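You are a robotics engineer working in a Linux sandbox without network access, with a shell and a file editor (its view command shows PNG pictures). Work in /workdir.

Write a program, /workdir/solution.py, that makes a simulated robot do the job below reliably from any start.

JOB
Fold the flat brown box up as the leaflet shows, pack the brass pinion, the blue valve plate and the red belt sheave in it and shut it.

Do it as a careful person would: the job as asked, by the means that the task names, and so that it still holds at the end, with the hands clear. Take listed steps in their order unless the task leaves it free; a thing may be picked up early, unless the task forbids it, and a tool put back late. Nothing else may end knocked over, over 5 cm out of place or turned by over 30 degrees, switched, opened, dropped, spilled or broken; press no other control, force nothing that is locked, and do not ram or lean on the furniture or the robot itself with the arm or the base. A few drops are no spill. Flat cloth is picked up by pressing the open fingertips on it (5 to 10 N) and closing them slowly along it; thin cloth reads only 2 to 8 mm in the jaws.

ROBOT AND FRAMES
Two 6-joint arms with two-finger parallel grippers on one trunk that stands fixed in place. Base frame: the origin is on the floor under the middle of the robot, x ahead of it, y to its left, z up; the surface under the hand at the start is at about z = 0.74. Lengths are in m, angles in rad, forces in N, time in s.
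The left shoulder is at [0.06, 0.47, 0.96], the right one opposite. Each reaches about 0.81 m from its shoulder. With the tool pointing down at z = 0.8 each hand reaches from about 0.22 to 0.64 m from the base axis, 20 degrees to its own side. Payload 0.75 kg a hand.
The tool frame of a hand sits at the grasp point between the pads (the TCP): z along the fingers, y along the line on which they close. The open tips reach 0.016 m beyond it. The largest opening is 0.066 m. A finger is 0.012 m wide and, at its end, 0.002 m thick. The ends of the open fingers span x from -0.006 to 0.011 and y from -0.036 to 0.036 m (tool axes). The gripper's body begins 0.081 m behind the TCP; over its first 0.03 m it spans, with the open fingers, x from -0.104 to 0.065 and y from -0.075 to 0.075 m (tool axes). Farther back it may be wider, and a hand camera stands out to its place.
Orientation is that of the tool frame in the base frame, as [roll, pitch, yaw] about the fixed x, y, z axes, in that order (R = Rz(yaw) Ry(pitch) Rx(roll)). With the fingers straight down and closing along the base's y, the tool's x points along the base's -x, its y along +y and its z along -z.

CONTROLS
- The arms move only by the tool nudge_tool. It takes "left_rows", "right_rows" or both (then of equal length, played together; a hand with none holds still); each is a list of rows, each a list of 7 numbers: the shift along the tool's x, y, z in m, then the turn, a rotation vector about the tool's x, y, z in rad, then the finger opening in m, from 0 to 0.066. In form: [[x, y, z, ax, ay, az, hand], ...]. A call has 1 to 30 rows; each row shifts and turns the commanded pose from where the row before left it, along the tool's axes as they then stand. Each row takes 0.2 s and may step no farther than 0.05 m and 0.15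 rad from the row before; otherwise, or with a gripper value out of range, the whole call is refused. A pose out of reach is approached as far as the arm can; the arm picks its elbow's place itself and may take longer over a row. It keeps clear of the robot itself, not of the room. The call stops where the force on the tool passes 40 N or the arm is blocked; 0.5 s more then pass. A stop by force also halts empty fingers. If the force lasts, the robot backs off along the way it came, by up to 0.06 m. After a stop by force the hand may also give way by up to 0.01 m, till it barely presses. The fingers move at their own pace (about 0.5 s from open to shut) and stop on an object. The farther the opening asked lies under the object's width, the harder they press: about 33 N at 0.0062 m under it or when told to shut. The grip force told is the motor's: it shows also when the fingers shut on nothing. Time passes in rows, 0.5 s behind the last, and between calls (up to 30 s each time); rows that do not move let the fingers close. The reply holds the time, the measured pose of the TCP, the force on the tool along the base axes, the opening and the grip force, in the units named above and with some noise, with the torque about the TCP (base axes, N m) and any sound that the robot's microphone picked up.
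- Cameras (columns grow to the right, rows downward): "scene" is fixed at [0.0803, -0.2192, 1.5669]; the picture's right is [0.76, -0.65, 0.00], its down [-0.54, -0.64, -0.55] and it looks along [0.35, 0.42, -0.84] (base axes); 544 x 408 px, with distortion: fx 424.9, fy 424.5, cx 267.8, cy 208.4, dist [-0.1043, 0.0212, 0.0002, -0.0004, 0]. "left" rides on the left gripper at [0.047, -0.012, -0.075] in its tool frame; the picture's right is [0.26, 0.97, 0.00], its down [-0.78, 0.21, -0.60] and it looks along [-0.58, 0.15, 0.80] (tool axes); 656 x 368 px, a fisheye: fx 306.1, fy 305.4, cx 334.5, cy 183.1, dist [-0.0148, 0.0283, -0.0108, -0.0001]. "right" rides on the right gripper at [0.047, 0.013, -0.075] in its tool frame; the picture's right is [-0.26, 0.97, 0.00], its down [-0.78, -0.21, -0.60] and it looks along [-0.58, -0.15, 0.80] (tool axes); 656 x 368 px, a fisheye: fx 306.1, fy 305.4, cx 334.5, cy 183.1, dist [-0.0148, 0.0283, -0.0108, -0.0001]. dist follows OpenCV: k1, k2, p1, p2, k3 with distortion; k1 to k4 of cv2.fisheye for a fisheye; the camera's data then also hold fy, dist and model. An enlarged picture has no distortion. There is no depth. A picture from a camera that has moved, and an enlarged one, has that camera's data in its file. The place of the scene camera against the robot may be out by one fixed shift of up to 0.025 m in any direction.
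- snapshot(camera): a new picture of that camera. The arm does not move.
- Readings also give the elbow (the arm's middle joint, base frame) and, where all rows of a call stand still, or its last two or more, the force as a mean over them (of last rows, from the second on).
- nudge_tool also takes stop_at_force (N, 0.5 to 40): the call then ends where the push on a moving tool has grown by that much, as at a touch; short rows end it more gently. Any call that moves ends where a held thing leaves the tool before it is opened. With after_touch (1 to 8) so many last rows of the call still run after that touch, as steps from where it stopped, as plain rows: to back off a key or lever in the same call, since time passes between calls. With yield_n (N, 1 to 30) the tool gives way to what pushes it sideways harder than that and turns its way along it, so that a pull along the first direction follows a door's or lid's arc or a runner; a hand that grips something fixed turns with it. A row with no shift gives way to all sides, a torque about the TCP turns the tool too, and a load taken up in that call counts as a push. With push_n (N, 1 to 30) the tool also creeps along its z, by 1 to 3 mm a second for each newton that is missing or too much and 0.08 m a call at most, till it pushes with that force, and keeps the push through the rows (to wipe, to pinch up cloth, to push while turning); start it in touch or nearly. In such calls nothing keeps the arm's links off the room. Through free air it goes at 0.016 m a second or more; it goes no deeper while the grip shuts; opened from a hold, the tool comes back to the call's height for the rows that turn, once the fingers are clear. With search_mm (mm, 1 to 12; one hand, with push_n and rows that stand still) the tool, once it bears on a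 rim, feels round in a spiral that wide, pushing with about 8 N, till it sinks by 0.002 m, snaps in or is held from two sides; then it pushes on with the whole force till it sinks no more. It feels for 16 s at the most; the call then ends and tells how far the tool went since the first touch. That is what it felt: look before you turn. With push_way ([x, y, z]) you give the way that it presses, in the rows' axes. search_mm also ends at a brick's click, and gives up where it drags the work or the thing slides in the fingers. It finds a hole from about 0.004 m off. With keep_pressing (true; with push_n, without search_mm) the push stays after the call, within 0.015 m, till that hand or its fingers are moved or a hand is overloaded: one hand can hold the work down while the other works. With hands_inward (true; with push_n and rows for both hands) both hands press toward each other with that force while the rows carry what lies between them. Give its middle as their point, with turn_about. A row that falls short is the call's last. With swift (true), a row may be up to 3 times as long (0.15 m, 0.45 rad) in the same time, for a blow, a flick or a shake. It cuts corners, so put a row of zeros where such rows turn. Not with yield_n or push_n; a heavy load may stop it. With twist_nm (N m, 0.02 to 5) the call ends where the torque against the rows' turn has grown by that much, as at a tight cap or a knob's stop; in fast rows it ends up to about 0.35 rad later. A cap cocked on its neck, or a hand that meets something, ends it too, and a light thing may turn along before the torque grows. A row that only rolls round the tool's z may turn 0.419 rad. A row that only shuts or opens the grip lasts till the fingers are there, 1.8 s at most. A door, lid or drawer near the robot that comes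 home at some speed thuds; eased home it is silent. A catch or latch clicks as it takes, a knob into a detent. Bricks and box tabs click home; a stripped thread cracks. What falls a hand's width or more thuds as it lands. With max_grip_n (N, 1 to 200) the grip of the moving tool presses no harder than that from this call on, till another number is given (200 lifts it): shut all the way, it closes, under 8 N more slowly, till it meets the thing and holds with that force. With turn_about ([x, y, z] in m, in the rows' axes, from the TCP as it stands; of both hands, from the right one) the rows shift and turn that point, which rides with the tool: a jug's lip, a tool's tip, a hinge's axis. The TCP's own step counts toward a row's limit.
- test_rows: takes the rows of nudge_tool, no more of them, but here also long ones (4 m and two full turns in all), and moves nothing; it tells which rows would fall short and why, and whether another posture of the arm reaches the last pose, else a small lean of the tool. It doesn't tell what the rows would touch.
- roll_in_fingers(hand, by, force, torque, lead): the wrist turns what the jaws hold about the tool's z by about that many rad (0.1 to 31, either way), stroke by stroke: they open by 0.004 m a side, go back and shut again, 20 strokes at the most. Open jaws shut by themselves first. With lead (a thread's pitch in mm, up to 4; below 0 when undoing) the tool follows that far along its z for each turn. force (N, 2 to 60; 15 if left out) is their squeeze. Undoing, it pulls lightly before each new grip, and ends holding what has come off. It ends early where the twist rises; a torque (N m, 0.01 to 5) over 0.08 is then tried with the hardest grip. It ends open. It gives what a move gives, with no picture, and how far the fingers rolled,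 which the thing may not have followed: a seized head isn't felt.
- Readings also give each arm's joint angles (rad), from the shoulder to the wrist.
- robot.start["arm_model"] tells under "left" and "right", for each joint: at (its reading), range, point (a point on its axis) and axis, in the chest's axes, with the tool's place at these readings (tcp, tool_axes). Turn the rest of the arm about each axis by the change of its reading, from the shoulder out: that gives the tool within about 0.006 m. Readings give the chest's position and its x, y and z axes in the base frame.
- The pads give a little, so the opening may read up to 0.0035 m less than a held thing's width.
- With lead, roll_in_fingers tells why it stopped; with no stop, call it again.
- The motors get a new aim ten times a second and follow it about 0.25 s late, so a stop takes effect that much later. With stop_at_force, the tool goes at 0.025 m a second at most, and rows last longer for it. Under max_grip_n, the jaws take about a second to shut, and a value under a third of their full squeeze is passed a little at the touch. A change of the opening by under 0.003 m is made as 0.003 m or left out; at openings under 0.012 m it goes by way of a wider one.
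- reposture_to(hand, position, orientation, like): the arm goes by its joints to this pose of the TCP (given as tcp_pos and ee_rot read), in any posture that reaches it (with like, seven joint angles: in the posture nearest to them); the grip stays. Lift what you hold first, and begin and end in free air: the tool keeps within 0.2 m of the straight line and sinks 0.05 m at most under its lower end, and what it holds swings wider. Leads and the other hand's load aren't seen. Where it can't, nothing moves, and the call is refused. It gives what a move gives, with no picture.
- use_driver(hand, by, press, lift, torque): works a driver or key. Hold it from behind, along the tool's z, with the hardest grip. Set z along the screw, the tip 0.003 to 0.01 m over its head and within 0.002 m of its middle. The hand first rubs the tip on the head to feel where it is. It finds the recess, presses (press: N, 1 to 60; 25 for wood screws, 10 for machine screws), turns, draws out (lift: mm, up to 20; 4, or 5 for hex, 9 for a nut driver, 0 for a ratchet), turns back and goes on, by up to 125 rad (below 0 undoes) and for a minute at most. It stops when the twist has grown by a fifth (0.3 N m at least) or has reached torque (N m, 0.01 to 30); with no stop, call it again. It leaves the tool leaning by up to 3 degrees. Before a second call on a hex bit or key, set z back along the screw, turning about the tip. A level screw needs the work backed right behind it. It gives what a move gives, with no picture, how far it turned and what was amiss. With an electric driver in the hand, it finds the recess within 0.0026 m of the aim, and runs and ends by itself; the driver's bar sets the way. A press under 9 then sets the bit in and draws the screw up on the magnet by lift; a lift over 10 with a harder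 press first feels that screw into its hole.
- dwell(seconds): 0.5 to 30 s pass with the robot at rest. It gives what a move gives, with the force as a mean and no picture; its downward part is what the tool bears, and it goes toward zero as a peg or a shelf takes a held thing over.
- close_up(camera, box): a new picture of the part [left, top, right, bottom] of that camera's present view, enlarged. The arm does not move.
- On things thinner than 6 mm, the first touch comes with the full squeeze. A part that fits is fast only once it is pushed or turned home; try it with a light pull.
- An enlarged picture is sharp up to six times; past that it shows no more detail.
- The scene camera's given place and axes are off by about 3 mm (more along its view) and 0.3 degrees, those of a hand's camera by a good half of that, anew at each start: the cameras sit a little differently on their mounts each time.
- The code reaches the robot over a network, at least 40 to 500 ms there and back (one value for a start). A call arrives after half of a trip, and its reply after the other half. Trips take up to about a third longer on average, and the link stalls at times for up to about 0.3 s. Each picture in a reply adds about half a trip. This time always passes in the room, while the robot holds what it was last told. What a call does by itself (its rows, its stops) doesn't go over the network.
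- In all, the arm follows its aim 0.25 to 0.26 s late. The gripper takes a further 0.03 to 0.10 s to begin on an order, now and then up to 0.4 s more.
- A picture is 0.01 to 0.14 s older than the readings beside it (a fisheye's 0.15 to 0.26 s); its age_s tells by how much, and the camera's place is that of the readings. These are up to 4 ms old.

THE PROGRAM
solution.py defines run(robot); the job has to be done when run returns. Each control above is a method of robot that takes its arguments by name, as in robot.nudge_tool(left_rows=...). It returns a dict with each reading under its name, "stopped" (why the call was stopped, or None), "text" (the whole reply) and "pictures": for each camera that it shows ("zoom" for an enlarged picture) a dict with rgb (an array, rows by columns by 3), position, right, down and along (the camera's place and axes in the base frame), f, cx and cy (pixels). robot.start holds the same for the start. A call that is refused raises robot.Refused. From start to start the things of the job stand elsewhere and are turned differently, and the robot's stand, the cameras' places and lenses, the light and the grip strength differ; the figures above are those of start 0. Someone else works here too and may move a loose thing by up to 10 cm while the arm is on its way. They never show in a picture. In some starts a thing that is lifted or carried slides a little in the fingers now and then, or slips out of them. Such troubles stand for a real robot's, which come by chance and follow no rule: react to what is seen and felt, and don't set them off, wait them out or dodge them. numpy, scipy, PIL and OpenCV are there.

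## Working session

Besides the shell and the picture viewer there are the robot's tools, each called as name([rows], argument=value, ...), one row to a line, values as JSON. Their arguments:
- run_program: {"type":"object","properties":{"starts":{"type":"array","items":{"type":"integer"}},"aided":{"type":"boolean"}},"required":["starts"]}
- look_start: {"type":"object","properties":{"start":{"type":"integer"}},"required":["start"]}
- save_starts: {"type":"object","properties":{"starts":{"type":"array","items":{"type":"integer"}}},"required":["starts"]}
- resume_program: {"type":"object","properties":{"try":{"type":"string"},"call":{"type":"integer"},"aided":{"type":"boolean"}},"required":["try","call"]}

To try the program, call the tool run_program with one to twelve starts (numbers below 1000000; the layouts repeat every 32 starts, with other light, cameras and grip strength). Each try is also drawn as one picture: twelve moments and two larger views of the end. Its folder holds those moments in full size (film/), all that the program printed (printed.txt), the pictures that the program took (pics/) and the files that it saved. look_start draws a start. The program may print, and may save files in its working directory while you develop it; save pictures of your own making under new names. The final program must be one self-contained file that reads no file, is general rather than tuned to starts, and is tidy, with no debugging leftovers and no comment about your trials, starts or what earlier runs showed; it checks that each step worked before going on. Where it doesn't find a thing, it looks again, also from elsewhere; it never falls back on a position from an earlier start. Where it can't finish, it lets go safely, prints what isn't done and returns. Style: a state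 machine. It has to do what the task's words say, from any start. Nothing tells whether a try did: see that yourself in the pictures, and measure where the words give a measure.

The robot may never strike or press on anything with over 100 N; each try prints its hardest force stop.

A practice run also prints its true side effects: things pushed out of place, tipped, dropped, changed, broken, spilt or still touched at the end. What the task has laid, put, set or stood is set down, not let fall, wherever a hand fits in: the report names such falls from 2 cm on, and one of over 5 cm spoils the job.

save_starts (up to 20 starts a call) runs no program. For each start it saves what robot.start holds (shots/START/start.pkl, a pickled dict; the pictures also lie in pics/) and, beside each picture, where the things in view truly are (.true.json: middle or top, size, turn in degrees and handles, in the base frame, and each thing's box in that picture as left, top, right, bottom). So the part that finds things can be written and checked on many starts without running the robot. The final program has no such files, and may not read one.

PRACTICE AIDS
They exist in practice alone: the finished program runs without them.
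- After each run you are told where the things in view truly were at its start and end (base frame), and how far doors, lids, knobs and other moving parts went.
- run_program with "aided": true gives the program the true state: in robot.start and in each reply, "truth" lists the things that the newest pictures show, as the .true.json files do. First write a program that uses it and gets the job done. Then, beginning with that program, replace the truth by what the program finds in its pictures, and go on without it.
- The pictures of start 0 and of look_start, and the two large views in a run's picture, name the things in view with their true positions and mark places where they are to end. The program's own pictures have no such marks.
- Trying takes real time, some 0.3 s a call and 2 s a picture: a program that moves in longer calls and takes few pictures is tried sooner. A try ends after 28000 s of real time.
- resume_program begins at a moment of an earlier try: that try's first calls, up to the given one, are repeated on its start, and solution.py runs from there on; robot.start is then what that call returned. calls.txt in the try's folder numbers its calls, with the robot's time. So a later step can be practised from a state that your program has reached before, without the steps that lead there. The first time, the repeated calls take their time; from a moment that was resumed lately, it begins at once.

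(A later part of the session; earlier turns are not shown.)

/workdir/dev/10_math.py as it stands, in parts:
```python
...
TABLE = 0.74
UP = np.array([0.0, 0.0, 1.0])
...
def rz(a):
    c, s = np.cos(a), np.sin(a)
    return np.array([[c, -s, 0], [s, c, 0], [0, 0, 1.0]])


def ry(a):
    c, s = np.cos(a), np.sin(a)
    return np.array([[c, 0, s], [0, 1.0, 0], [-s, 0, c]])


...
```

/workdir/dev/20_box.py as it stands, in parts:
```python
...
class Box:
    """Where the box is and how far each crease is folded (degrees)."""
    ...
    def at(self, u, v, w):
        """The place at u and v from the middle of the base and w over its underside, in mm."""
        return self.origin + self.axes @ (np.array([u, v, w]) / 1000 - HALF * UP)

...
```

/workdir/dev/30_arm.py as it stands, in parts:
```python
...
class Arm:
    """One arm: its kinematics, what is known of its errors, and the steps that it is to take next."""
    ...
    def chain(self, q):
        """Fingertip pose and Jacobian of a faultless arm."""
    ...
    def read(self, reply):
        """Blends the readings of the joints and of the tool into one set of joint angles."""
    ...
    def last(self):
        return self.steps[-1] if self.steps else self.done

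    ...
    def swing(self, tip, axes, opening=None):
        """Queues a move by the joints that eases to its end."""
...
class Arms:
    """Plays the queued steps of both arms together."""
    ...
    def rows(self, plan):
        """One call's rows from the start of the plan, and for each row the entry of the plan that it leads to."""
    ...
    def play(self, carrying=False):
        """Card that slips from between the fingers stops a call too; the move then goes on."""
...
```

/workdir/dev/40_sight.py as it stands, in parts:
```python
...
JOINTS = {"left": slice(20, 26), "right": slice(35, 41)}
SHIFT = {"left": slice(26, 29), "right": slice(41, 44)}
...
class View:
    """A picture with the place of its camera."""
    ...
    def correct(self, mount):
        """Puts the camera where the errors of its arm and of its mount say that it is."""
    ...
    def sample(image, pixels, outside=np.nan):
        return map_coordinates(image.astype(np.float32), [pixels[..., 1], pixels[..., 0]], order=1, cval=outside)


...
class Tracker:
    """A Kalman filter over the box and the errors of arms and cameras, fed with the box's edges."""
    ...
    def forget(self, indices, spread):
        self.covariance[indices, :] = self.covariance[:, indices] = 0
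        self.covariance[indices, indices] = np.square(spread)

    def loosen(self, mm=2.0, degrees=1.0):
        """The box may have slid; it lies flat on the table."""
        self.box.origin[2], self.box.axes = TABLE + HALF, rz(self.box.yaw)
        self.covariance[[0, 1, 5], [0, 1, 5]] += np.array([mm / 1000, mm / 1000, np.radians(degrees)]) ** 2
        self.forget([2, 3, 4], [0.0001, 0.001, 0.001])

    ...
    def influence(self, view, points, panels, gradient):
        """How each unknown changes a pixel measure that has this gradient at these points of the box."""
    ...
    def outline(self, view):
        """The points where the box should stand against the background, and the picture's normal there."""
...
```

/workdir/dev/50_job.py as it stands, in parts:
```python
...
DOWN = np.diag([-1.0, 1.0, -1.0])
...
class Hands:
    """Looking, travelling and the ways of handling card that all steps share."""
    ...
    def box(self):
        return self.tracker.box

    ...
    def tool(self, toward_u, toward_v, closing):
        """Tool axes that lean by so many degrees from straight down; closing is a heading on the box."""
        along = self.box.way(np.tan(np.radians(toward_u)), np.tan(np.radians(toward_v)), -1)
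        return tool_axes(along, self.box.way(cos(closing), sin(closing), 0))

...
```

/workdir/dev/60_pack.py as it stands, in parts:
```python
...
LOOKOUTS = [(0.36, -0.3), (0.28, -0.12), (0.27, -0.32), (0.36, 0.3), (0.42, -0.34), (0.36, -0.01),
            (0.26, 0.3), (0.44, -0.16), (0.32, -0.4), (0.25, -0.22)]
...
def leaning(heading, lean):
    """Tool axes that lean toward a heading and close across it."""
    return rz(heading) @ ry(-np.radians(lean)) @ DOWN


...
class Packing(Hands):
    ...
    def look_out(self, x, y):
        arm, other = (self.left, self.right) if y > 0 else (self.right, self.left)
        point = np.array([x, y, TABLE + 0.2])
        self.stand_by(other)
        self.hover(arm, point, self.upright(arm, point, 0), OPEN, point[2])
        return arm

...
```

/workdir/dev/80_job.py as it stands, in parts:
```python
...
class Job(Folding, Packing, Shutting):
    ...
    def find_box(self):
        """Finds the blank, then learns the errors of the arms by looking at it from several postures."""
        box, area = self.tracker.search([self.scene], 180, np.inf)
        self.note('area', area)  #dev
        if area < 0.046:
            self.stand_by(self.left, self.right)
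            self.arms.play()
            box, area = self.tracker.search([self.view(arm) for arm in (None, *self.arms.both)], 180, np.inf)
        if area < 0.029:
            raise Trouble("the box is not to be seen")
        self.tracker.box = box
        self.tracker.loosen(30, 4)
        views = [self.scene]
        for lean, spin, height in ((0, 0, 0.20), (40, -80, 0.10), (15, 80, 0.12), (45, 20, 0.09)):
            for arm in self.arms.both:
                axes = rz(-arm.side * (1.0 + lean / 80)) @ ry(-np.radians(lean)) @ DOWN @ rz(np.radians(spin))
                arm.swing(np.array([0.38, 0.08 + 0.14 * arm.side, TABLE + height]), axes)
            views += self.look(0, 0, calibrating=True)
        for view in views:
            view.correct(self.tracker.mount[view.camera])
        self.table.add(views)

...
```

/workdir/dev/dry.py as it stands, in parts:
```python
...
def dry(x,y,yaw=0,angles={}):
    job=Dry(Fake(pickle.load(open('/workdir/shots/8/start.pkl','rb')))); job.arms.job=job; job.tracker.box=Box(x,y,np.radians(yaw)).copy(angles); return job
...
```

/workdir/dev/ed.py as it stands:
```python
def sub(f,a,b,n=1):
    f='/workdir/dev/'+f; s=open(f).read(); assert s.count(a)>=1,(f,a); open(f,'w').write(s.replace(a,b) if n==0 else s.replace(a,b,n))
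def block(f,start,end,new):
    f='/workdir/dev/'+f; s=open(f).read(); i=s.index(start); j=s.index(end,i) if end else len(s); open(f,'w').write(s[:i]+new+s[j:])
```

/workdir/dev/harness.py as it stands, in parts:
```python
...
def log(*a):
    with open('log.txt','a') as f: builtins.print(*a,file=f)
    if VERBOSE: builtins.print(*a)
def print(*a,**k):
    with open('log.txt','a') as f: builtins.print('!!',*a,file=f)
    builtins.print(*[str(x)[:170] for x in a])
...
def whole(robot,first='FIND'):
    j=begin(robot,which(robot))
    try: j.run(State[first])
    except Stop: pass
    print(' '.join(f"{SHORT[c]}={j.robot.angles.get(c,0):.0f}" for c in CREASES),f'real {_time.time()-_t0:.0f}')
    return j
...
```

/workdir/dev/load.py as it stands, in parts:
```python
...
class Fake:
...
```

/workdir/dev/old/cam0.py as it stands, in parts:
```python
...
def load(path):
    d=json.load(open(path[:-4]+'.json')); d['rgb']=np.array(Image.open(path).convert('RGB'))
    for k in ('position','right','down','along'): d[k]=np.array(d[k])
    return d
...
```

```bash
cd /workdir && cat dev/load.py; ls runs/133_start217/pics | head -30; cat runs/133_start217/pics/000_right.json | head -c 600; echo; python3 - <<'E'
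exec(open('dev/load.py').read())
import glob,pickle
hs=[]
for f in glob.glob('shots/*/start.pkl'):
    s=pickle.load(open(f,'rb')); hs.append((s['chest position'][2],f.split('/')[1]))
print(sorted(hs))
for h in (min(hs)[0],0.96,max(hs)[0]):
    s['chest position'][2]=h
    for n in ('left','right'):
        a=Arm(n,s); out=[]
        for lean, spin, height in ((0, 0, 0.20), (40, -80, 0.10), (15, 80, 0.12), (45, 20, 0.09)):
            axes = rz(-a.side * (1.0 + lean / 80)) @ ry(-np.radians(lean)) @ DOWN @ rz(np.radians(spin))
            a.swing(np.array([0.38, 0.08 + 0.14 * a.side, TABLE + height]), axes); out.append(np.round(a.last.q,2))
        print(h,n,*out)
E
```

```text
import glob,sys,json
sys.path.insert(0,'/workdir/dev')
for f in sorted(glob.glob('/workdir/dev/[1-8]*.py'))+['/workdir/dev/dbg.py']: exec(compile(open(f).read(),f,'exec'))
from PIL import Image
from mont import mont
class Fake:
    def __init__(s,start): s.start=start
exec(open('/workdir/dev/geo.py').read())
000_left.json
000_left.png
000_right.json
000_right.png
000_scene.json
000_scene.png
002_zoom.json
002_zoom.png
003_left.json
003_left.png
004_right.json
004_right.png
007_zoom.json
007_zoom.png
008_left.json
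008_left.png
009_right.json
009_right.png
014_zoom.json
014_zoom.png
015_left.json
015_left.png
016_right.json
016_right.png
019_zoom.json
019_zoom.png
020_left.json
020_left.png
021_right.json
021_right.png
{"position": [0.3128, -0.2002, 1.0842], "right": [0.2514, 0.9677, -0.0164], "down": [0.7858, -0.1942, 0.5872], "along": [0.5651, -0.1604, -0.8092], "f": 306.1, "cx": 334.5, "cy": 183.1, "fy": 305.4, "dist": [-0.0148, 0.0283, -0.0108, -0.0001], "model": "fisheye", "age_s": 0.216}
[(0.9598, '11'), (0.9598, '15'), (0.9598, '22'), (0.9598, '7'), (0.9599, '13'), (0.9599, '21'), (0.9599, '24'), (0.9599, '25'), (0.9599, '29'), (0.9599, '57'), (0.9599, '61'), (0.96, '1'), (0.96, '10'), (0.96, '12'), (0.96, '14'), (0.96, '153'), (0.96, '17'), (0.96, '18'), (0.96, '20'), (0.96, '23'), (0.96, '27'), (0.96, '3'), (0.96, '6'), (0.96, '90'), (0.9601, '0'), (0.9601, '16'), (0.9601, '19'), (0.9601, '26'), (0.9601, '28'), (0.9601, '31'), (0.9601, '4'), (0.9601, '58'), (0.9601, '60'), (0.9601, '8'), (0.9601, '9'), (0.9601, '92'), (0.9601, '93'), (0.9602, '2'), (0.9602, '30'), (0.9602, '89'), (0.9603, '121'), (0.9603, '5')]
0.9598 left [-0.67  0.21  1.65  0.    1.28  0.33] [-0.34  0.27  2.17 -1.1   0.72  0.62] [-0.59  0.19  2.01 -0.22  0.74  2.14] [-0.3   0.33  2.17 -1.21  0.8   2.57]
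0.9598 right [ 0.91  0.62  1.    0.    1.53 -0.09] [ 0.72  0.45  1.84 -2.12 -0.55  0.15] [0.87 0.5  1.51 0.1  0.89 1.02] [ 0.68  0.5   1.84  1.23  0.62 -1.52]
0.96 left [-0.67  0.21  1.65  0.    1.28  0.33] [-0.34  0.27  2.17 -1.1   0.72  0.63] [-0.59  0.19  2.01 -0.22  0.74  2.14] [-0.3   0.33  2.17 -1.22  0.8   2.57]
0.96 right [ 0.91  0.62  1.    0.    1.52 -0.09] [ 0.72  0.45  1.84 -2.12 -0.55  0.15] [0.87 0.5  1.51 0.1  0.89 1.02] [ 0.68  0.5   1.84  1.23  0.62 -1.53]
0.9603 left [-0.67  0.21  1.65  0.    1.28  0.33] [-0.34  0.27  2.17 -1.1   0.72  0.63] [-0.59  0.19  2.01 -0.22  0.74  2.14] [-0.3   0.33  2.17 -1.22  0.8   2.58]
0.9603 right [ 0.91  0.62  1.    0.    1.52 -0.09] [ 0.72  0.46  1.84 -2.12 -0.55  0.15] [0.87 0.5  1.51 0.1  0.89 1.02] [ 0.68  0.5   1.84  1.24  0.62 -1.53]
```

```bash
cd /workdir && cat dev/dry.py | head -60; python3 - <<'E'
exec(open('dev/load.py').read())
import pickle
s=pickle.load(open('shots/0/start.pkl','rb'))
def analyse(poses,bx):
    arms=Arms(Fake(s)); tr=Tracker(arms); tr.box=Box(*bx); tr.loosen(30,4)
    base={a.name:View(s['pictures'][a.name],a.name,a) for a in arms.both}; sc=View(s['pictures']['scene'],'scene')
    rel={}
    for a in arms.both:
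        t,R,_=a.chain(a.q); v=base[a.name]; rel[a.name]=(R.T@(v.told[0]-t),R.T@v.told[1],v.bright>55)
    P=tr.covariance; qs=[]; ns=[]
    for lean,spins,height in poses:
        vs=[sc]
        for a,spin in zip(arms.both,spins):
            axes = rz(-a.side * (1.0 + lean / 80)) @ ry(-np.radians(lean)) @ DOWN @ rz(np.radians(spin))
            a.swing(np.array([0.38, 0.08 + 0.14 * a.side, TABLE + height]), axes); v=base[a.name]; v.q=a.last.q
            t,R,_=a.chain(v.q); v.told=(t+R@rel[a.name][0],R@rel[a.name][1]); v.correct(np.zeros(6)); vs.append(v)
        qs.append(np.round(arms.right.last.q[3:],1))
        for v in vs:
            tr.covariance=P; tr.forget(list(range(56,62)),[0.0003]*3+[0.0015]*3)
            pts,pan,px,nm,gr=tr.outline(v); rows=tr.influence(v,pts,pan,gr)
            ok=v.sample(rel[v.camera][2] if v.arm else np.ones((408,544)),px,0)>0.5; rows=rows[ok]
            if v.camera=='right': ns.append(int(ok.sum()))
            P=np.linalg.inv(np.linalg.inv(tr.covariance+1e-14*np.eye(62))+0.5*rows.T@rows)
    a=arms.right; out=[]; h=Hands.__new__(Hands); h.tracker=tr; tr.box=Box(0.385,0.04,0)
    for p,l in (((0,-76,45),(0,32,90)),((0,-76,45),(0,0,90)),((90,-100,20),(3,32,0)),((0,-170,3),(8,16,80))):
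        a.swing(tr.box.at(*p),h.tool(*l)); J=np.zeros((3,62)); J[:,JOINTS['right']]=a.chain(a.last.q)[2][:3]; J[:,SHIFT['right']]=np.eye(3); J[:,0:3]=-np.eye(3)
        J[:,5]=-np.cross(UP,tr.box.at(*p)-np.array([*bx[:2],TABLE]))
        out.append(round(1000*np.sqrt(np.trace(J@P@J.T)),2))
    return out,ns,qs
for name,R in (('now',(0,-80,80,20)),('mirror',(0,80,-80,-20)),('-30',(0,-30,80,20)),('80,80',(0,80,80,-20)),('-50,80,60',(0,-50,80,60))):
    poses=list(zip((0,40,15,45),zip((0,-80,80,20),R),(0.2,0.1,0.12,0.09)))
    for bx in ((0.41,0.03,0),(0.43,0.2,0.2)):
        o,n,q=analyse(poses,bx); print(name,*o,n,*(q if bx[2] else ''))
E
```

```text
# offline walk-through with clearance figures
exec(open('/workdir/dev/load.py').read())
import pickle
class Dry(Job):
    verbose=True
    def look(self,*a,**k): self.arms.play(); return [99]*3
def _play(self,**o):
    import inspect
    who=[f.function for f in inspect.stack()[1:4] if f.function not in ('look','<module>')]
    if not any(a.steps for a in self.both): return
    n=max(len(a.steps) for a in self.both); self.level(); box=self.job.box
    gap=(1e9,0); body={a.name:(1e9,'') for a in self.both}; q3={a.name:9 for a in self.both}; q5=dict(q3); dq=dict.fromkeys(q3,0); xm=dict(q3); xx=dict.fromkeys(q3,0); last=None
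    for i,st in enumerate(zip(*[a.steps for a in self.both])):
        if last is not None and all(np.allclose(s.q,l.q) for s,l in zip(st,last)): continue
        C=[]
        for k,(a,s) in enumerate(zip(self.both,st)):
            c=cloud(*a.place(s.q),s.opening); C.append(np.vstack(c)[::3]); P=c[2][::2]
            g={SHORT.get(k,k):v for k,v in panel_gap(box,P[P[:,2]<TABLE+0.26]).items()} if (P[:,2]<TABLE+0.26).any() else {}; g['table']=(P[:,2].min()-TABLE)*1000
            m=min(g,key=g.get); body[a.name]=min(body[a.name],(g[m],f'{m}@{i}'))
            q3[a.name]=min(q3[a.name],s.q[2]); q5[a.name]=min(q5[a.name],abs(s.q[4])); low=C[-1][C[-1][:,2]<0.875]
            if len(low): xm[a.name]=min(xm[a.name],low[:,0].min()); xx[a.name]=max(xx[a.name],low[:,0].max())
            if last is not None: dq[a.name]=max(dq[a.name],np.abs(s.q-last[k].q).max())
        gap=min(gap,(cKDTree(C[0]).query(C[1])[0].min()*1000,i)); last=st
    print(f"{'/'.join(who[:2]):28s} n={n:3d} gap={gap[0]:.0f}@{gap[1]} "+' | '.join(f"{a.name[0]}: body {body[a.name][0]:.0f} {body[a.name][1]} q3 {q3[a.name]:.2f} q5 {q5[a.name]:.2f} dq {dq[a.name]:.2f} x {xm[a.name]:.2f}..{xx[a.name]:.2f} q456 {np.round(a.steps[-1].q[3:],1)}" for a in self.both))
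    for a in self.both: a.done=a.steps[-1]; a.q=a.done.q.copy(); a.opening=a.done.opening; a.steps=[]

Arms.play=_play
def dry(x,y,yaw=0,angles={}):
    job=Dry(Fake(pickle.load(open('/workdir/shots/8/start.pkl','rb')))); job.arms.job=job; job.tracker.box=Box(x,y,np.radians(yaw)).copy(angles); return job
Dry.probe=lambda s,t:None
Dry.note=Dry.found=lambda s,*a:None
now 1.11 1.26 1.28 1.11 [280, 269, 225, 289]
now 1.03 1.21 1.21 1.04 [301, 304, 116, 356] [ 0.   1.5 -0.1] [-2.1 -0.6  0.1] [0.1 0.9 1. ] [ 1.2  0.6 -1.5]
mirror 1.1 1.21 1.24 1.12 [280, 218, 279, 323]
mirror 0.95 1.09 1.09 1.0 [301, 240, 334, 462] [ 0.   1.5 -0.1] [ 1.   0.6 -0.2] [ 0.1  0.9 -1.8] [ 1.2  0.6 -2.2]
-30 1.24 1.36 1.36 1.28 [280, 314, 225, 289]
-30 1.1 1.26 1.25 1.15 [301, 433, 116, 356] [ 0.   1.5 -0.1] [ 1.   0.6 -2.1] [0.1 0.9 1. ] [ 1.2  0.6 -1.5]
80,80 1.18 1.29 1.3 1.2 [280, 218, 225, 323]
80,80 1.04 1.22 1.19 1.08 [301, 240, 116, 462] [ 0.   1.5 -0.1] [ 1.   0.6 -0.2] [0.1 0.9 1. ] [ 1.2  0.6 -2.2]
-50,80,60 1.18 1.29 1.3 1.22 [280, 308, 225, 233]
-50,80,60 1.0 1.15 1.14 1.04 [301, 402, 116, 317] [ 0.   1.5 -0.1] [ 1.   0.6 -2.5] [0.1 0.9 1. ] [ 1.2  0.6 -0.8]
```

```bash
cd /workdir && python3 - <<'E'
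exec(open('dev/dry.py').read())
for m in (0,1):
    j=dry(0.42,0.12)
    for lean, spin, height in ((0, 0, 0.20), (40, -80, 0.10), (15, 80, 0.12), (45, 20, 0.09)):
        for arm in j.arms.both:
            axes = rz(-arm.side * (1.0 + lean / 80)) @ ry(-np.radians(lean)) @ DOWN @ rz(np.radians(spin*(arm.side if m else 1)))
            arm.swing(np.array([0.38, 0.08 + 0.14 * arm.side, TABLE + height]), axes)
        j.arms.play()
    j.look_out(*LOOKOUTS[0]); j.arms.play(); print()
E
```

```text
                             n=  9 gap=59@8 l: body 289 table@8 q3 1.22 q5 1.28 dq 0.16 x 9.00..0.00 q456 [0.  1.3 0.3] | r: body 289 table@8 q3 1.00 q5 1.39 dq 0.11 x 9.00..0.00 q456 [ 0.   1.5 -0.1]
                             n= 24 gap=71@0 l: body 122 L@10 q3 1.70 q5 0.72 dq 0.11 x 0.35..0.42 q456 [-1.1  0.7  0.6] | r: body 125 table@23 q3 1.03 q5 0.02 dq 0.09 x 0.33..0.47 q456 [-2.1 -0.6  0.1]
                             n= 27 gap=164@9 l: body 124 L@0 q3 2.01 q5 0.72 dq 0.08 x 0.31..0.43 q456 [-0.2  0.7  2.1] | r: body 128 table@0 q3 1.51 q5 0.00 dq 0.09 x 0.33..0.49 q456 [0.1 0.9 1. ]
                             n= 15 gap=187@0 l: body 101 L@10 q3 2.03 q5 0.75 dq 0.13 x 0.30..0.45 q456 [-1.2  0.8  2.6] | r: body 104 table@14 q3 1.53 q5 0.62 dq 0.18 x 0.31..0.45 q456 [ 1.2  0.6 -1.5]
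                             n= 16 gap=255@3 l: body 116 L@0 q3 1.90 q5 0.82 dq 0.12 x 0.32..0.43 q456 [0.  1.2 1.1] | r: body 126 table@0 q3 1.75 q5 0.64 dq 0.11 x 0.33..0.43 q456 [0.  1.2 0. ]

                             n=  9 gap=59@8 l: body 289 table@8 q3 1.22 q5 1.28 dq 0.16 x 9.00..0.00 q456 [0.  1.3 0.3] | r: body 289 table@8 q3 1.00 q5 1.39 dq 0.11 x 9.00..0.00 q456 [ 0.   1.5 -0.1]
                             n= 12 gap=66@0 l: body 122 L@10 q3 1.70 q5 0.72 dq 0.11 x 0.35..0.42 q456 [-1.1  0.7  0.6] | r: body 125 table@11 q3 1.07 q5 0.56 dq 0.09 x 0.35..0.42 q456 [ 1.   0.6 -0.2]
                             n= 22 gap=129@14 l: body 124 L@0 q3 2.01 q5 0.72 dq 0.08 x 0.31..0.43 q456 [-0.2  0.7  2.1] | r: body 127 table@0 q3 1.52 q5 0.58 dq 0.08 x 0.31..0.43 q456 [ 0.1  0.9 -1.8]
                             n=  9 gap=176@0 l: body 101 L@8 q3 2.03 q5 0.75 dq 0.13 x 0.30..0.45 q456 [-1.2  0.8  2.6] | r: body 104 table@8 q3 1.56 q5 0.61 dq 0.15 x 0.30..0.45 q456 [ 1.2  0.6 -2.2]
                             n= 21 gap=250@3 l: body 116 L@0 q3 1.90 q5 0.82 dq 0.12 x 0.32..0.43 q456 [0.  1.2 1.1] | r: body 126 table@0 q3 1.75 q5 0.63 dq 0.12 x 0.33..0.43 q456 [0.  1.2 0. ]
```

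```bash
cd /workdir && python3 - <<'E'
exec(open('dev/ed.py').read())
sub('80_job.py','axes = rz(-arm.side * (1.0 + lean / 80)) @ ry(-np.radians(lean)) @ DOWN @ rz(np.radians(spin))','axes = leaning(-arm.side * (1.0 + lean / 80), lean) @ rz(arm.side * np.radians(spin))')
open('dev/harness.py','a').write('''
_play0=Arms.play
def _play1(self,**k):
    for a in self.both:
        if a.steps:
            Q=np.array([s.q for s in a.steps])
            if Q[:,4].min()<0.25 or np.abs(Q[:,5]).max()>2.85 or Q[:,2].min()<0.55: log('   WRIST',self.robot.n+1,a.name,'q3',round(Q[:,2].min(),2),'q5',round(Q[:,4].min(),2),'q6',round(np.abs(Q[:,5]).max(),2))
    return _play0(self,**k)
Arms.play=_play1
''')
E
dev/mk <<'E'
PROBE=['eased']
def run(robot): whole(robot)
E
```

```text
(no output)
```

run_program(starts=[218,228,229,230,231,232,233,234,235,236,237,238], aided=true)

```text
start 218: the program ran to its end; ended at 680 s after 355 calls; force stops 0; side effects: none; picture: runs/138_start218/film.png
truly, at the start (base frame, m): flat brown box middle [0.334, 0.156, 0.741], turned 81.0 degrees; brass pinion middle [0.397, -0.048, 0.749], turned 127.0 degrees; flat brown box inside top [0.332, 0.156, 0.743], turned 81.0 degrees; blue valve plate middle [0.575, 0.263, 0.749], turned -134.0 degrees; red belt sheave middle [0.518, 0.022, 0.749], turned -82.0 degrees; flat brown box left side middle [0.315, 0.043, 0.741], turned to 0.0 degrees (shut 90.0, open 0.0); flat brown box right side middle [0.352, 0.269, 0.741], turned to 0.0 degrees (shut 90.0, open 0.0); flat brown box left front ear middle [0.416, 0.027, 0.741], turned to -0.0 degrees (shut 90.0, open 0.0); flat brown box right front ear middle [0.453, 0.252, 0.741], turned to -0.0 degrees (shut 90.0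, open 0.0); flat brown box right back ear middle [0.255, 0.285, 0.741], turned to 0.0 degrees (shut 90.0, open 0.0); flat brown box front wall middle [0.432, 0.14, 0.741], turned to -0.0 degrees (shut 90.0, open 0.0); flat brown box left back ear middle [0.218, 0.06, 0.741], turned to 0.0 degrees (shut 90.0, open 0.0); flat brown box wall top middle [0.457, 0.136, 0.741], turned to -0.0 degrees (shut 90.0, open 0.0); flat brown box back wall middle [0.236, 0.172, 0.741], turned to -0.0 degrees (shut 90.0, open 0.0); flat brown box inner wall middle [0.482, 0.132, 0.741], turned to -0.0 degrees (shut 90.0, open 0.0); flat brown box right lid wing middle [0.157, 0.291, 0.741], turned to 0.0 degrees (shut 90.0, open 0.0)
truly, at the end (base frame, m): flat brown box middle [0.401, 0.004, 0.741], turned 0.0 degrees; flat brown box wall top middle [0.401, -0.069, 0.787], turned to 87.1 degrees (shut 90.0, open 0.0); flat brown box front wall middle [0.401, -0.073, 0.764], turned to 89.3 degrees (shut 90.0, open 0.0); flat brown box inner wall middle [0.401, -0.065, 0.765], turned to 92.0 degrees (shut 90.0, open 0.0); flat brown box lid flap middle [0.401, -0.061, 0.766], turned to 86.1 degrees (shut 90.0, open 0.0); flat brown box lid middle [0.401, 0.011, 0.785], turned to 93.5 degrees (shut 90.0, open 0.0); leaflet middle [0.568, 0.545, 0.873], turned -47.0 degrees; flat brown box left side middle [0.31, 0.005, 0.764], turned to 89.3 degrees (shut 90.0, open 0.0); flat brown box right lid wing middle [0.487, 0.008, 0.768], turned to 96.1 degrees (shut 90.0, open 0.0); flat brown box right side middle [0.493, 0.004, 0.764], turned to 89.3 degrees (shut 90.0, open 0.0); flat brown box back wall middle [0.402, 0.082, 0.764], turned to 87.3 degrees (shut 90.0, open 0.0)
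truly, parts that move: flat brown box left side turns from 90 (shut) to 0 (open) degrees: 0 at the start, -0.2 to 147.9 on the way, 89.3 at the end; flat brown box right side turns from 90 (shut) to 0 (open) degrees: 0 at the start, -0.1 to 147.2 on the way, 89.3 at the end; flat brown box left front ear turns from 90 (shut) to 0 (open) degrees: -0 at the start, -32.9 to 134.6 on the way, 89.6 at the end; flat brown box right front ear turns from 90 (shut) to 0 (open) degrees: -0 at the start, -29.2 to 142.3 on the way, 89.6 at the end; flat brown box right back ear turns from 90 (shut) to 0 (open) degrees: 0 at the start, -29.2 to 130.5 on the way, 89.5 at the end; flat brown box front wall turns from 90 (shut) to 0 (open) degrees: -0 at the start, -0.1 to 90.7 on the way, 89.3 at the end; flat brown box left back ear turns from 90 (shut) to 0 (open) degrees: 0 at the start, -32.9 to 138.5 on the way, 89.5 at the end; flat brown box wall top turns from 90 (shut) to 0 (open) degrees: -0 at the start, -0.1 to 97.6 on the way, 87.1 at the end
The box is folded, packed and shut.
fS=89 nS=89 fFE=90 nFE=90 fBE=90 nBE=90 FW=89 WT=87 IW=92 BW=87 L=94 fW=96 nW=95 FL=86 real 1060

start 228: the program ran to its end; ended at 690 s after 291 calls; force stops 0; side effects: none; picture: runs/138_start228/film.png
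truly, at the start (base frame, m): flat brown box middle [0.392, 0.004, 0.741], turned -28.0 degrees; brass pinion middle [0.326, -0.302, 0.749], turned 19.0 degrees; flat brown box inside top [0.393, 0.006, 0.743], turned -28.0 degrees; blue valve plate middle [0.509, -0.22, 0.749], turned -106.0 degrees; red belt sheave middle [0.584, -0.29, 0.749], turned -176.0 degrees; flat brown box left front ear middle [0.244, -0.031, 0.741], turned to -0.0 degrees (shut 90.0, open 0.0); flat brown box left side middle [0.292, 0.059, 0.741], turned to 0.0 degrees (shut 90.0, open 0.0); flat brown box front wall middle [0.345, -0.083, 0.741], turned to -0.0 degrees (shut 90.0, open 0.0); flat brown box wall top middle [0.333, -0.106, 0.741], turned to -0.0 degrees (shut 90.0, open 0.0); flat brown box inner wall middle [0.321, -0.128, 0.741], turned to 0.0 degrees (shut 90.0, open 0.0); flat brown box left back ear middle [0.339, 0.145, 0.741], turned to 0.0 degrees (shut 90.0, open 0.0); flat brown box back wall middle [0.44, 0.091, 0.741], turned to -0.0 degrees (shut 90.0, open 0.0); flat brown box right front ear middle [0.444, -0.14, 0.741], turned to -0.0 degrees (shut 90.0, open 0.0); flat brown box right side middle [0.493, -0.05, 0.741], turned to 0.0 degrees (shut 90.0, open 0.0); flat brown box left lid wing middle [0.394, 0.226, 0.741], turned to 0.0 degrees (shut 90.0, open 0.0); flat brown box right back ear middle [0.54, 0.037, 0.741], turned to 0.0 degrees (shut 90.0, open 0.0)
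truly, at the end (base frame, m): flat brown box middle [0.387, -0.011, 0.741], turned 0.0 degrees; flat brown box wall top middle [0.387, -0.085, 0.787], turned to 86.7 degrees (shut 90.0, open 0.0); flat brown box front wall middle [0.387, -0.088, 0.764], turned to 89.3 degrees (shut 90.0, open 0.0); flat brown box inner wall middle [0.387, -0.081, 0.765], turned to 92.4 degrees (shut 90.0, open 0.0); flat brown box lid flap middle [0.387, -0.077, 0.766], turned to 87.5 degrees (shut 90.0, open 0.0); flat brown box lid middle [0.387, -0.005, 0.785], turned to 92.4 degrees (shut 90.0, open 0.0); flat brown box left lid wing middle [0.304, -0.007, 0.769], turned to 101.2 degrees (shut 90.0, open 0.0); flat brown box left side middle [0.295, -0.011, 0.764], turned to 89.3 degrees (shut 90.0, open 0.0); flat brown box right lid wing middle [0.474, -0.009, 0.768], turned to 91.8 degrees (shut 90.0, open 0.0); flat brown box right side middle [0.479, -0.012, 0.764], turned to 89.2 degrees (shut 90.0, open 0.0); flat brown box back wall middle [0.388, 0.066, 0.764], turned to 88.5 degrees (shut 90.0, open 0.0); flat brown box left back ear middle [0.321, 0.063, 0.764], turned to 89.5 degrees (shut 90.0, open 0.0)
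truly, parts that move: flat brown box left front ear turns from 90 (shut) to 0 (open) degrees: -0 at the start, -36.7 to 132.9 on the way, 89.6 at the end; flat brown box left side turns from 90 (shut) to 0 (open) degrees: 0 at the start, 0 to 148.9 on the way, 89.3 at the end; flat brown box front wall turns from 90 (shut) to 0 (open) degrees: -0 at the start, -0 to 90.7 on the way, 89.3 at the end; flat brown box wall top turns from 90 (shut) to 0 (open) degrees: -0 at the start, -0.1 to 97.3 on the way, 86.7 at the end; flat brown box inner wall turns from 90 (shut) to 0 (open) degrees: 0 at the start, 0 to 108.5 on the way, 92.4 at the end; flat brown box left back ear turns from 90 (shut) to 0 (open) degrees: 0 at the start, -36.6 to 139.6 on the way, 89.5 at the end; flat brown box back wall turns from 90 (shut) to 0 (open) degrees: -0 at the start, -0.1 to 90.5 on the way, 88.5 at the end; flat brown box right front ear turns from 90 (shut) to 0 (open) degrees: -0 at the start, -34.5 to 136 on the way, 89.6 at the end
The box is folded, packed and shut.
fS=89 nS=89 fFE=90 nFE=90 fBE=89 nBE=90 FW=89 WT=87 IW=92 BW=88 L=92 fW=92 nW=101 FL=88 real 1042

start 229: the program ran to its end; ended at 638 s after 327 calls; force stops 0; side effects: none; picture: runs/138_start229/film.png
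truly, at the start (base frame, m): flat brown box middle [0.503, 0.198, 0.741], turned 3.0 degrees; brass pinion middle [0.339, -0.046, 0.749], turned -150.0 degrees; flat brown box inside top [0.503, 0.2, 0.743], turned 3.0 degrees; blue valve plate middle [0.48, -0.083, 0.749], turned -146.0 degrees; red belt sheave middle [0.397, -0.179, 0.749], turned -103.0 degrees; flat brown box left front ear middle [0.394, 0.091, 0.741], turned to -0.0 degrees (shut 90.0, open 0.0); flat brown box left side middle [0.389, 0.193, 0.741], turned to 0.0 degrees (shut 90.0, open 0.0); flat brown box inner wall middle [0.51, 0.048, 0.741], turned to 0.0 degrees (shut 90.0, open 0.0); flat brown box wall top middle [0.509, 0.073, 0.741], turned to -0.0 degrees (shut 90.0, open 0.0); flat brown box left back ear middle [0.384, 0.292, 0.741], turned to 0.0 degrees (shut 90.0, open 0.0); flat brown box front wall middle [0.507, 0.099, 0.741], turned to -0.0 degrees (shut 90.0, open 0.0); flat brown box back wall middle [0.498, 0.298, 0.741], turned to -0.0 degrees (shut 90.0, open 0.0); flat brown box left lid wing middle [0.389, 0.389, 0.741], turned to 0.0 degrees (shut 90.0, open 0.0)
truly, at the end (base frame, m): flat brown box wall top middle [0.392, -0.091, 0.786], turned to 91.6 degrees (shut 90.0, open 0.0); flat brown box front wall middle [0.392, -0.094, 0.764], turned to 89.3 degrees (shut 90.0, open 0.0); flat brown box inner wall middle [0.392, -0.087, 0.764], turned to 87.5 degrees (shut 90.0, open 0.0); flat brown box lid flap middle [0.392, -0.082, 0.766], turned to 85.9 degrees (shut 90.0, open 0.0); flat brown box lid middle [0.393, -0.01, 0.785], turned to 93.7 degrees (shut 90.0, open 0.0); flat brown box left lid wing middle [0.307, -0.012, 0.768], turned to 95.3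 degrees (shut 90.0, open 0.0); flat brown box left side middle [0.301, -0.017, 0.764], turned to 89.3 degrees (shut 90.0, open 0.0); flat brown box right side middle [0.484, -0.017, 0.764], turned to 90.2 degrees (shut 90.0, open 0.0); flat brown box back wall middle [0.393, 0.061, 0.764], turned to 87.3 degrees (shut 90.0, open 0.0); leaflet middle [0.746, 0.208, 0.873], turned -85.0 degrees
truly, parts that move: flat brown box left front ear turns from 90 (shut) to 0 (open) degrees: -0 at the start, -40.4 to 142.3 on the way, 89.6 at the end; flat brown box left side turns from 90 (shut) to 0 (open) degrees: 0 at the start, 0 to 149.8 on the way, 89.3 at the end; flat brown box inner wall turns from 90 (shut) to 0 (open) degrees: 0 at the start, -0.2 to 100.1 on the way, 87.5 at the end; flat brown box wall top turns from 90 (shut) to 0 (open) degrees: -0 at the start, -0.1 to 97 on the way, 91.6 at the end; flat brown box left back ear turns from 90 (shut) to 0 (open) degrees: 0 at the start, -40.3 to 140.3 on the way, 89.4 at the end; flat brown box front wall turns from 90 (shut) to 0 (open) degrees: -0 at the start, -0 to 90.6 on the way, 89.3 at the end; flat brown box back wall turns from 90 (shut) to 0 (open) degrees: -0 at the start, -0.1 to 90.6 on the way, 87.3 at the end; flat brown box left lid wing turns from 90 (shut) to 0 (open) degrees: 0 at the start, 0 to 165.8 on the way, 95.3 at the end
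The box is folded, packed and shut.
fS=90 nS=89 fFE=90 nFE=90 fBE=89 nBE=89 FW=89 WT=92 IW=88 BW=87 L=94 fW=95 nW=95 FL=86 real 947

start 230: the program ran to its end; ended at 571 s after 242 calls; force stops 0; side effects: none; picture: runs/138_start230/film.png
truly, at the start (base frame, m): flat brown box middle [0.382, 0.317, 0.741], turned 2.0 degrees; brass pinion middle [0.418, 0.002, 0.749], turned 59.0 degrees; flat brown box inside top [0.382, 0.319, 0.743], turned 2.0 degrees; blue valve plate middle [0.515, 0.026, 0.749], turned 59.0 degrees; red belt sheave middle [0.465, -0.183, 0.749], turned -172.0 degrees; flat brown box right side middle [0.497, 0.321, 0.741], turned to 0.0 degrees (shut 90.0, open 0.0); flat brown box back wall middle [0.379, 0.417, 0.741], turned to -0.0 degrees (shut 90.0, open 0.0); flat brown box front wall middle [0.386, 0.218, 0.741], turned to -0.0 degrees (shut 90.0, open 0.0); flat brown box right back ear middle [0.493, 0.42, 0.741], turned to 0.0 degrees (shut 90.0, open 0.0); flat brown box wall top middle [0.387, 0.192, 0.741], turned to -0.0 degrees (shut 90.0, open 0.0); flat brown box left side middle [0.268, 0.313, 0.741], turned to 0.0 degrees (shut 90.0, open 0.0); flat brown box right front ear middle [0.5, 0.22, 0.741], turned to -0.0 degrees (shut 90.0, open 0.0); flat brown box inner wall middle [0.388, 0.167, 0.741], turned to 0.0 degrees (shut 90.0, open 0.0); flat brown box left back ear middle [0.265, 0.412, 0.741], turned to 0.0 degrees (shut 90.0, open 0.0); flat brown box left front ear middle [0.272, 0.212, 0.741], turned to -0.0 degrees (shut 90.0, open 0.0); flat brown box lid middle [0.376, 0.511, 0.741], turned to 0.0 degrees (shut 90.0, open 0.0)
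truly, at the end (base frame, m): flat brown box middle [0.385, 0.04, 0.742], turned 0.0 degrees; brass pinion middle [0.371, -0.233, 0.749], turned 44.0 degrees; flat brown box inside top [0.385, 0.042, 0.743], turned 0.0 degrees; blue valve plate middle [0.412, -0.31, 0.749], turned 25.0 degrees; red belt sheave middle [0.473, -0.233, 0.749], turned -179.0 degrees; flat brown box lid flap middle [0.387, 0.323, 0.742], turned to 0.0 degrees (shut 90.0, open 0.0); flat brown box lid middle [0.386, 0.233, 0.742], turned to -0.0 degrees (shut 90.0, open 0.0); flat brown box wall top middle [0.385, -0.064, 0.781], turned to 41.2 degrees (shut 90.0, open 0.0); flat brown box inner wall middle [0.385, -0.042, 0.789], turned to 74.4 degrees (shut 90.0, open 0.0); flat brown box left lid wing middle [0.282, 0.237, 0.742], turned to 0.1 degrees (shut 90.0, open 0.0); flat brown box right lid wing middle [0.49, 0.236, 0.742], turned to 0.1 degrees (shut 90.0, open 0.0); flat brown box front wall middle [0.385, -0.05, 0.759], turned to 52.4 degrees (shut 90.0, open 0.0); flat brown box left front ear middle [0.322, -0.034, 0.764], turned to 88.6 degrees (shut 90.0, open 0.0); flat brown box right front ear middle [0.448, -0.034, 0.764], turned to 89.0 degrees (shut 90.0, open 0.0); flat brown box back wall middle [0.386, 0.139, 0.742], turned to 0.0 degrees (shut 90.0, open 0.0); flat brown box left back ear middle [0.319, 0.113, 0.764], turned to 90.6 degrees (shut 90.0, open 0.0)
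truly, parts that move: flat brown box right side turns from 90 (shut) to 0 (open) degrees: 0 at the start, 0 to 152.2 on the way, 89.8 at the end; flat brown box back wall turns from 90 (shut) to 0 (open) degrees: -0 at the start, -0 to 0.1 on the way, 0 at the end; flat brown box front wall turns from 90 (shut) to 0 (open) degrees: -0 at the start, -0 to 90.7 on the way, 52.4 at the end; flat brown box right back ear turns from 90 (shut) to 0 (open) degrees: 0 at the start, -47.7 to 124.6 on the way, 93.7 at the end; flat brown box wall top turns from 90 (shut) to 0 (open) degrees: -0 at the start, -0.1 to 73.2 on the way, 41.2 at the end; flat brown box left side turns from 90 (shut) to 0 (open) degrees: 0 at the start, 0 to 151.5 on the way, 89.3 at the end; flat brown box right front ear turns from 90 (shut) to 0 (open) degrees: -0 at the start, -47.7 to 130.6 on the way, 89 at the end; flat brown box inner wall turns from 90 (shut) to 0 (open) degrees: 0 at the start, 0 to 130.4 on the way, 74.4 at the end
Trying to roll the front wall over the ears: the front wall has sprung back
Trying to roll the front wall over the ears: the front wall has sprung back
Trying to roll the front wall over the ears: the front wall has sprung back
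Trying to roll the front wall over the ears: the front wall has sprung back
Not done: roll the front wall over the ears, raise the back wall, pack the three parts, fold the lid's far wing, fold the lid's near wing, fold the lid's flap, shut the l
fS=90 nS=89 fFE=89 nFE=89 fBE=94 nBE=91 FW=52 WT=41 IW=74 BW=0 L=-0 fW=0 nW=0 FL=0 real 767

start 231: the program ran to its end; ended at 688 s after 308 calls; force stops 0; side effects: none; picture: runs/138_start231/film.png
truly, at the start (base frame, m): flat brown box middle [0.348, 0.102, 0.741], turned 3.0 degrees; brass pinion middle [0.541, -0.043, 0.749], turned 1.0 degrees; flat brown box inside top [0.348, 0.104, 0.743], turned 3.0 degrees; blue valve plate middle [0.525, -0.208, 0.749], turned -43.0 degrees; red belt sheave middle [0.427, -0.156, 0.749], turned -140.0 degrees; flat brown box back wall middle [0.342, 0.201, 0.741], turned to -0.0 degrees (shut 90.0, open 0.0); flat brown box front wall middle [0.354, 0.003, 0.741], turned to -0.0 degrees (shut 90.0, open 0.0); flat brown box left side middle [0.234, 0.096, 0.741], turned to 0.0 degrees (shut 90.0, open 0.0); flat brown box right side middle [0.462, 0.109, 0.741], turned to 0.0 degrees (shut 90.0, open 0.0); flat brown box wall top middle [0.355, -0.023, 0.741], turned to -0.0 degrees (shut 90.0, open 0.0); flat brown box left back ear middle [0.229, 0.194, 0.741], turned to 0.0 degrees (shut 90.0, open 0.0); flat brown box left front ear middle [0.24, -0.006, 0.741], turned to -0.0 degrees (shut 90.0, open 0.0); flat brown box right back ear middle [0.456, 0.207, 0.741], turned to 0.0 degrees (shut 90.0, open 0.0); flat brown box inner wall middle [0.357, -0.048, 0.741], turned to 0.0 degrees (shut 90.0, open 0.0); flat brown box right front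 ear middle [0.468, 0.007, 0.741], turned to -0.0 degrees (shut 90.0, open 0.0); flat brown box lid middle [0.337, 0.295, 0.741], turned to 0.0 degrees (shut 90.0, open 0.0)
truly, at the end (base frame, m): flat brown box middle [0.391, -0.016, 0.741], turned -1.0 degrees; flat brown box wall top middle [0.39, -0.09, 0.787], turned to 87.9 degrees (shut 90.0, open 0.0); flat brown box front wall middle [0.39, -0.093, 0.764], turned to 89.3 degrees (shut 90.0, open 0.0); flat brown box inner wall middle [0.39, -0.086, 0.765], turned to 91.2 degrees (shut 90.0, open 0.0); flat brown box lid flap middle [0.39, -0.081, 0.767], turned to 86.3 degrees (shut 90.0, open 0.0); flat brown box lid middle [0.391, -0.009, 0.786], turned to 93.3 degrees (shut 90.0, open 0.0); flat brown box left lid wing middle [0.305, -0.011, 0.769], turned to 95.4 degrees (shut 90.0, open 0.0); flat brown box left side middle [0.299, -0.015, 0.764], turned to 89.3 degrees (shut 90.0, open 0.0); flat brown box right side middle [0.482, -0.017, 0.764], turned to 91.0 degrees (shut 90.0, open 0.0); flat brown box back wall middle [0.392, 0.061, 0.764], turned to 87.3 degrees (shut 90.0, open 0.0); flat brown box left back ear middle [0.325, 0.058, 0.764], turned to 90.0 degrees (shut 90.0, open 0.0); leaflet middle [0.758, 0.151, 0.873], turned -85.0 degrees
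truly, parts that move: flat brown box back wall turns from 90 (shut) to 0 (open) degrees: -0 at the start, -0.1 to 90.6 on the way, 87.3 at the end; flat brown box front wall turns from 90 (shut) to 0 (open) degrees: -0 at the start, -0 to 90.6 on the way, 89.3 at the end; flat brown box left side turns from 90 (shut) to 0 (open) degrees: 0 at the start, 0 to 149.2 on the way, 89.3 at the end; flat brown box right side turns from 90 (shut) to 0 (open) degrees: 0 at the start, 0 to 154.8 on the way, 91 at the end; flat brown box wall top turns from 90 (shut) to 0 (open) degrees: -0 at the start, -0.1 to 98 on the way, 87.9 at the end; flat brown box left back ear turns from 90 (shut) to 0 (open) degrees: 0 at the start, -38.2 to 140 on the way, 90 at the end; flat brown box left front ear turns from 90 (shut) to 0 (open) degrees: -0 at the start, -38.2 to 132 on the way, 89.6 at the end; flat brown box right back ear turns from 90 (shut) to 0 (open) degrees: 0 at the start, -57.5 to 129.8 on the way, 92.4 at the end
The box is folded, packed and shut.
fS=91 nS=89 fFE=90 nFE=90 fBE=92 nBE=90 FW=89 WT=88 IW=91 BW=87 L=93 fW=96 nW=95 FL=86 real 1009

start 232: the program ran to its end; ended at 685 s after 315 calls; force stops 0; side effects: none; picture: runs/138_start232/film.png
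truly, at the start (base frame, m): flat brown box middle [0.468, 0.15, 0.741], turned 29.0 degrees; brass pinion middle [0.416, -0.27, 0.749], turned 176.0 degrees; flat brown box inside top [0.467, 0.151, 0.743], turned 29.0 degrees; blue valve plate middle [0.653, -0.144, 0.749], turned 161.0 degrees; red belt sheave middle [0.4, -0.167, 0.749], turned -12.0 degrees; flat brown box left side middle [0.368, 0.094, 0.741], turned to 0.0 degrees (shut 90.0, open 0.0); flat brown box left front ear middle [0.418, 0.005, 0.741], turned to -0.0 degrees (shut 90.0, open 0.0); flat brown box left back ear middle [0.32, 0.18, 0.741], turned to 0.0 degrees (shut 90.0, open 0.0); flat brown box front wall middle [0.517, 0.063, 0.741], turned to -0.0 degrees (shut 90.0, open 0.0); flat brown box back wall middle [0.419, 0.236, 0.741], turned to -0.0 degrees (shut 90.0, open 0.0); flat brown box wall top middle [0.529, 0.041, 0.741], turned to -0.0 degrees (shut 90.0, open 0.0); flat brown box inner wall middle [0.542, 0.018, 0.741], turned to 0.0 degrees (shut 90.0, open 0.0); flat brown box left lid wing middle [0.281, 0.27, 0.741], turned to 0.0 degrees (shut 90.0, open 0.0); flat brown box lid middle [0.373, 0.318, 0.741], turned to 0.0 degrees (shut 90.0, open 0.0); flat brown box right side middle [0.567, 0.206, 0.741], turned to 0.0 degrees (shut 90.0, open 0.0); flat brown box right front ear middle [0.617, 0.117, 0.741], turned to -0.0 degrees (shut 90.0, open 0.0)
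truly, at the end (base frame, m): flat brown box middle [0.394, -0.017, 0.741], turned 0.0 degrees; flat brown box wall top middle [0.393, -0.091, 0.786], turned to 91.1 degrees (shut 90.0, open 0.0); flat brown box front wall middle [0.393, -0.094, 0.764], turned to 89.4 degrees (shut 90.0, open 0.0); flat brown box inner wall middle [0.393, -0.087, 0.764], turned to 88.0 degrees (shut 90.0, open 0.0); flat brown box lid flap middle [0.393, -0.082, 0.764], turned to 85.2 degrees (shut 90.0, open 0.0); flat brown box lid middle [0.394, -0.01, 0.784], turned to 94.4 degrees (shut 90.0, open 0.0); flat brown box left lid wing middle [0.308, -0.012, 0.767], turned to 95.8 degrees (shut 90.0, open 0.0); flat brown box left side middle [0.302, -0.017, 0.764], turned to 89.5 degrees (shut 90.0, open 0.0); flat brown box right lid wing middle [0.479, -0.013, 0.767], turned to 94.6 degrees (shut 90.0, open 0.0); flat brown box right side middle [0.484, -0.017, 0.764], turned to 91.6 degrees (shut 90.0, open 0.0); flat brown box back wall middle [0.394, 0.061, 0.764], turned to 87.4 degrees (shut 90.0, open 0.0); leaflet middle [0.742, 0.134, 0.873], turned -95.0 degrees
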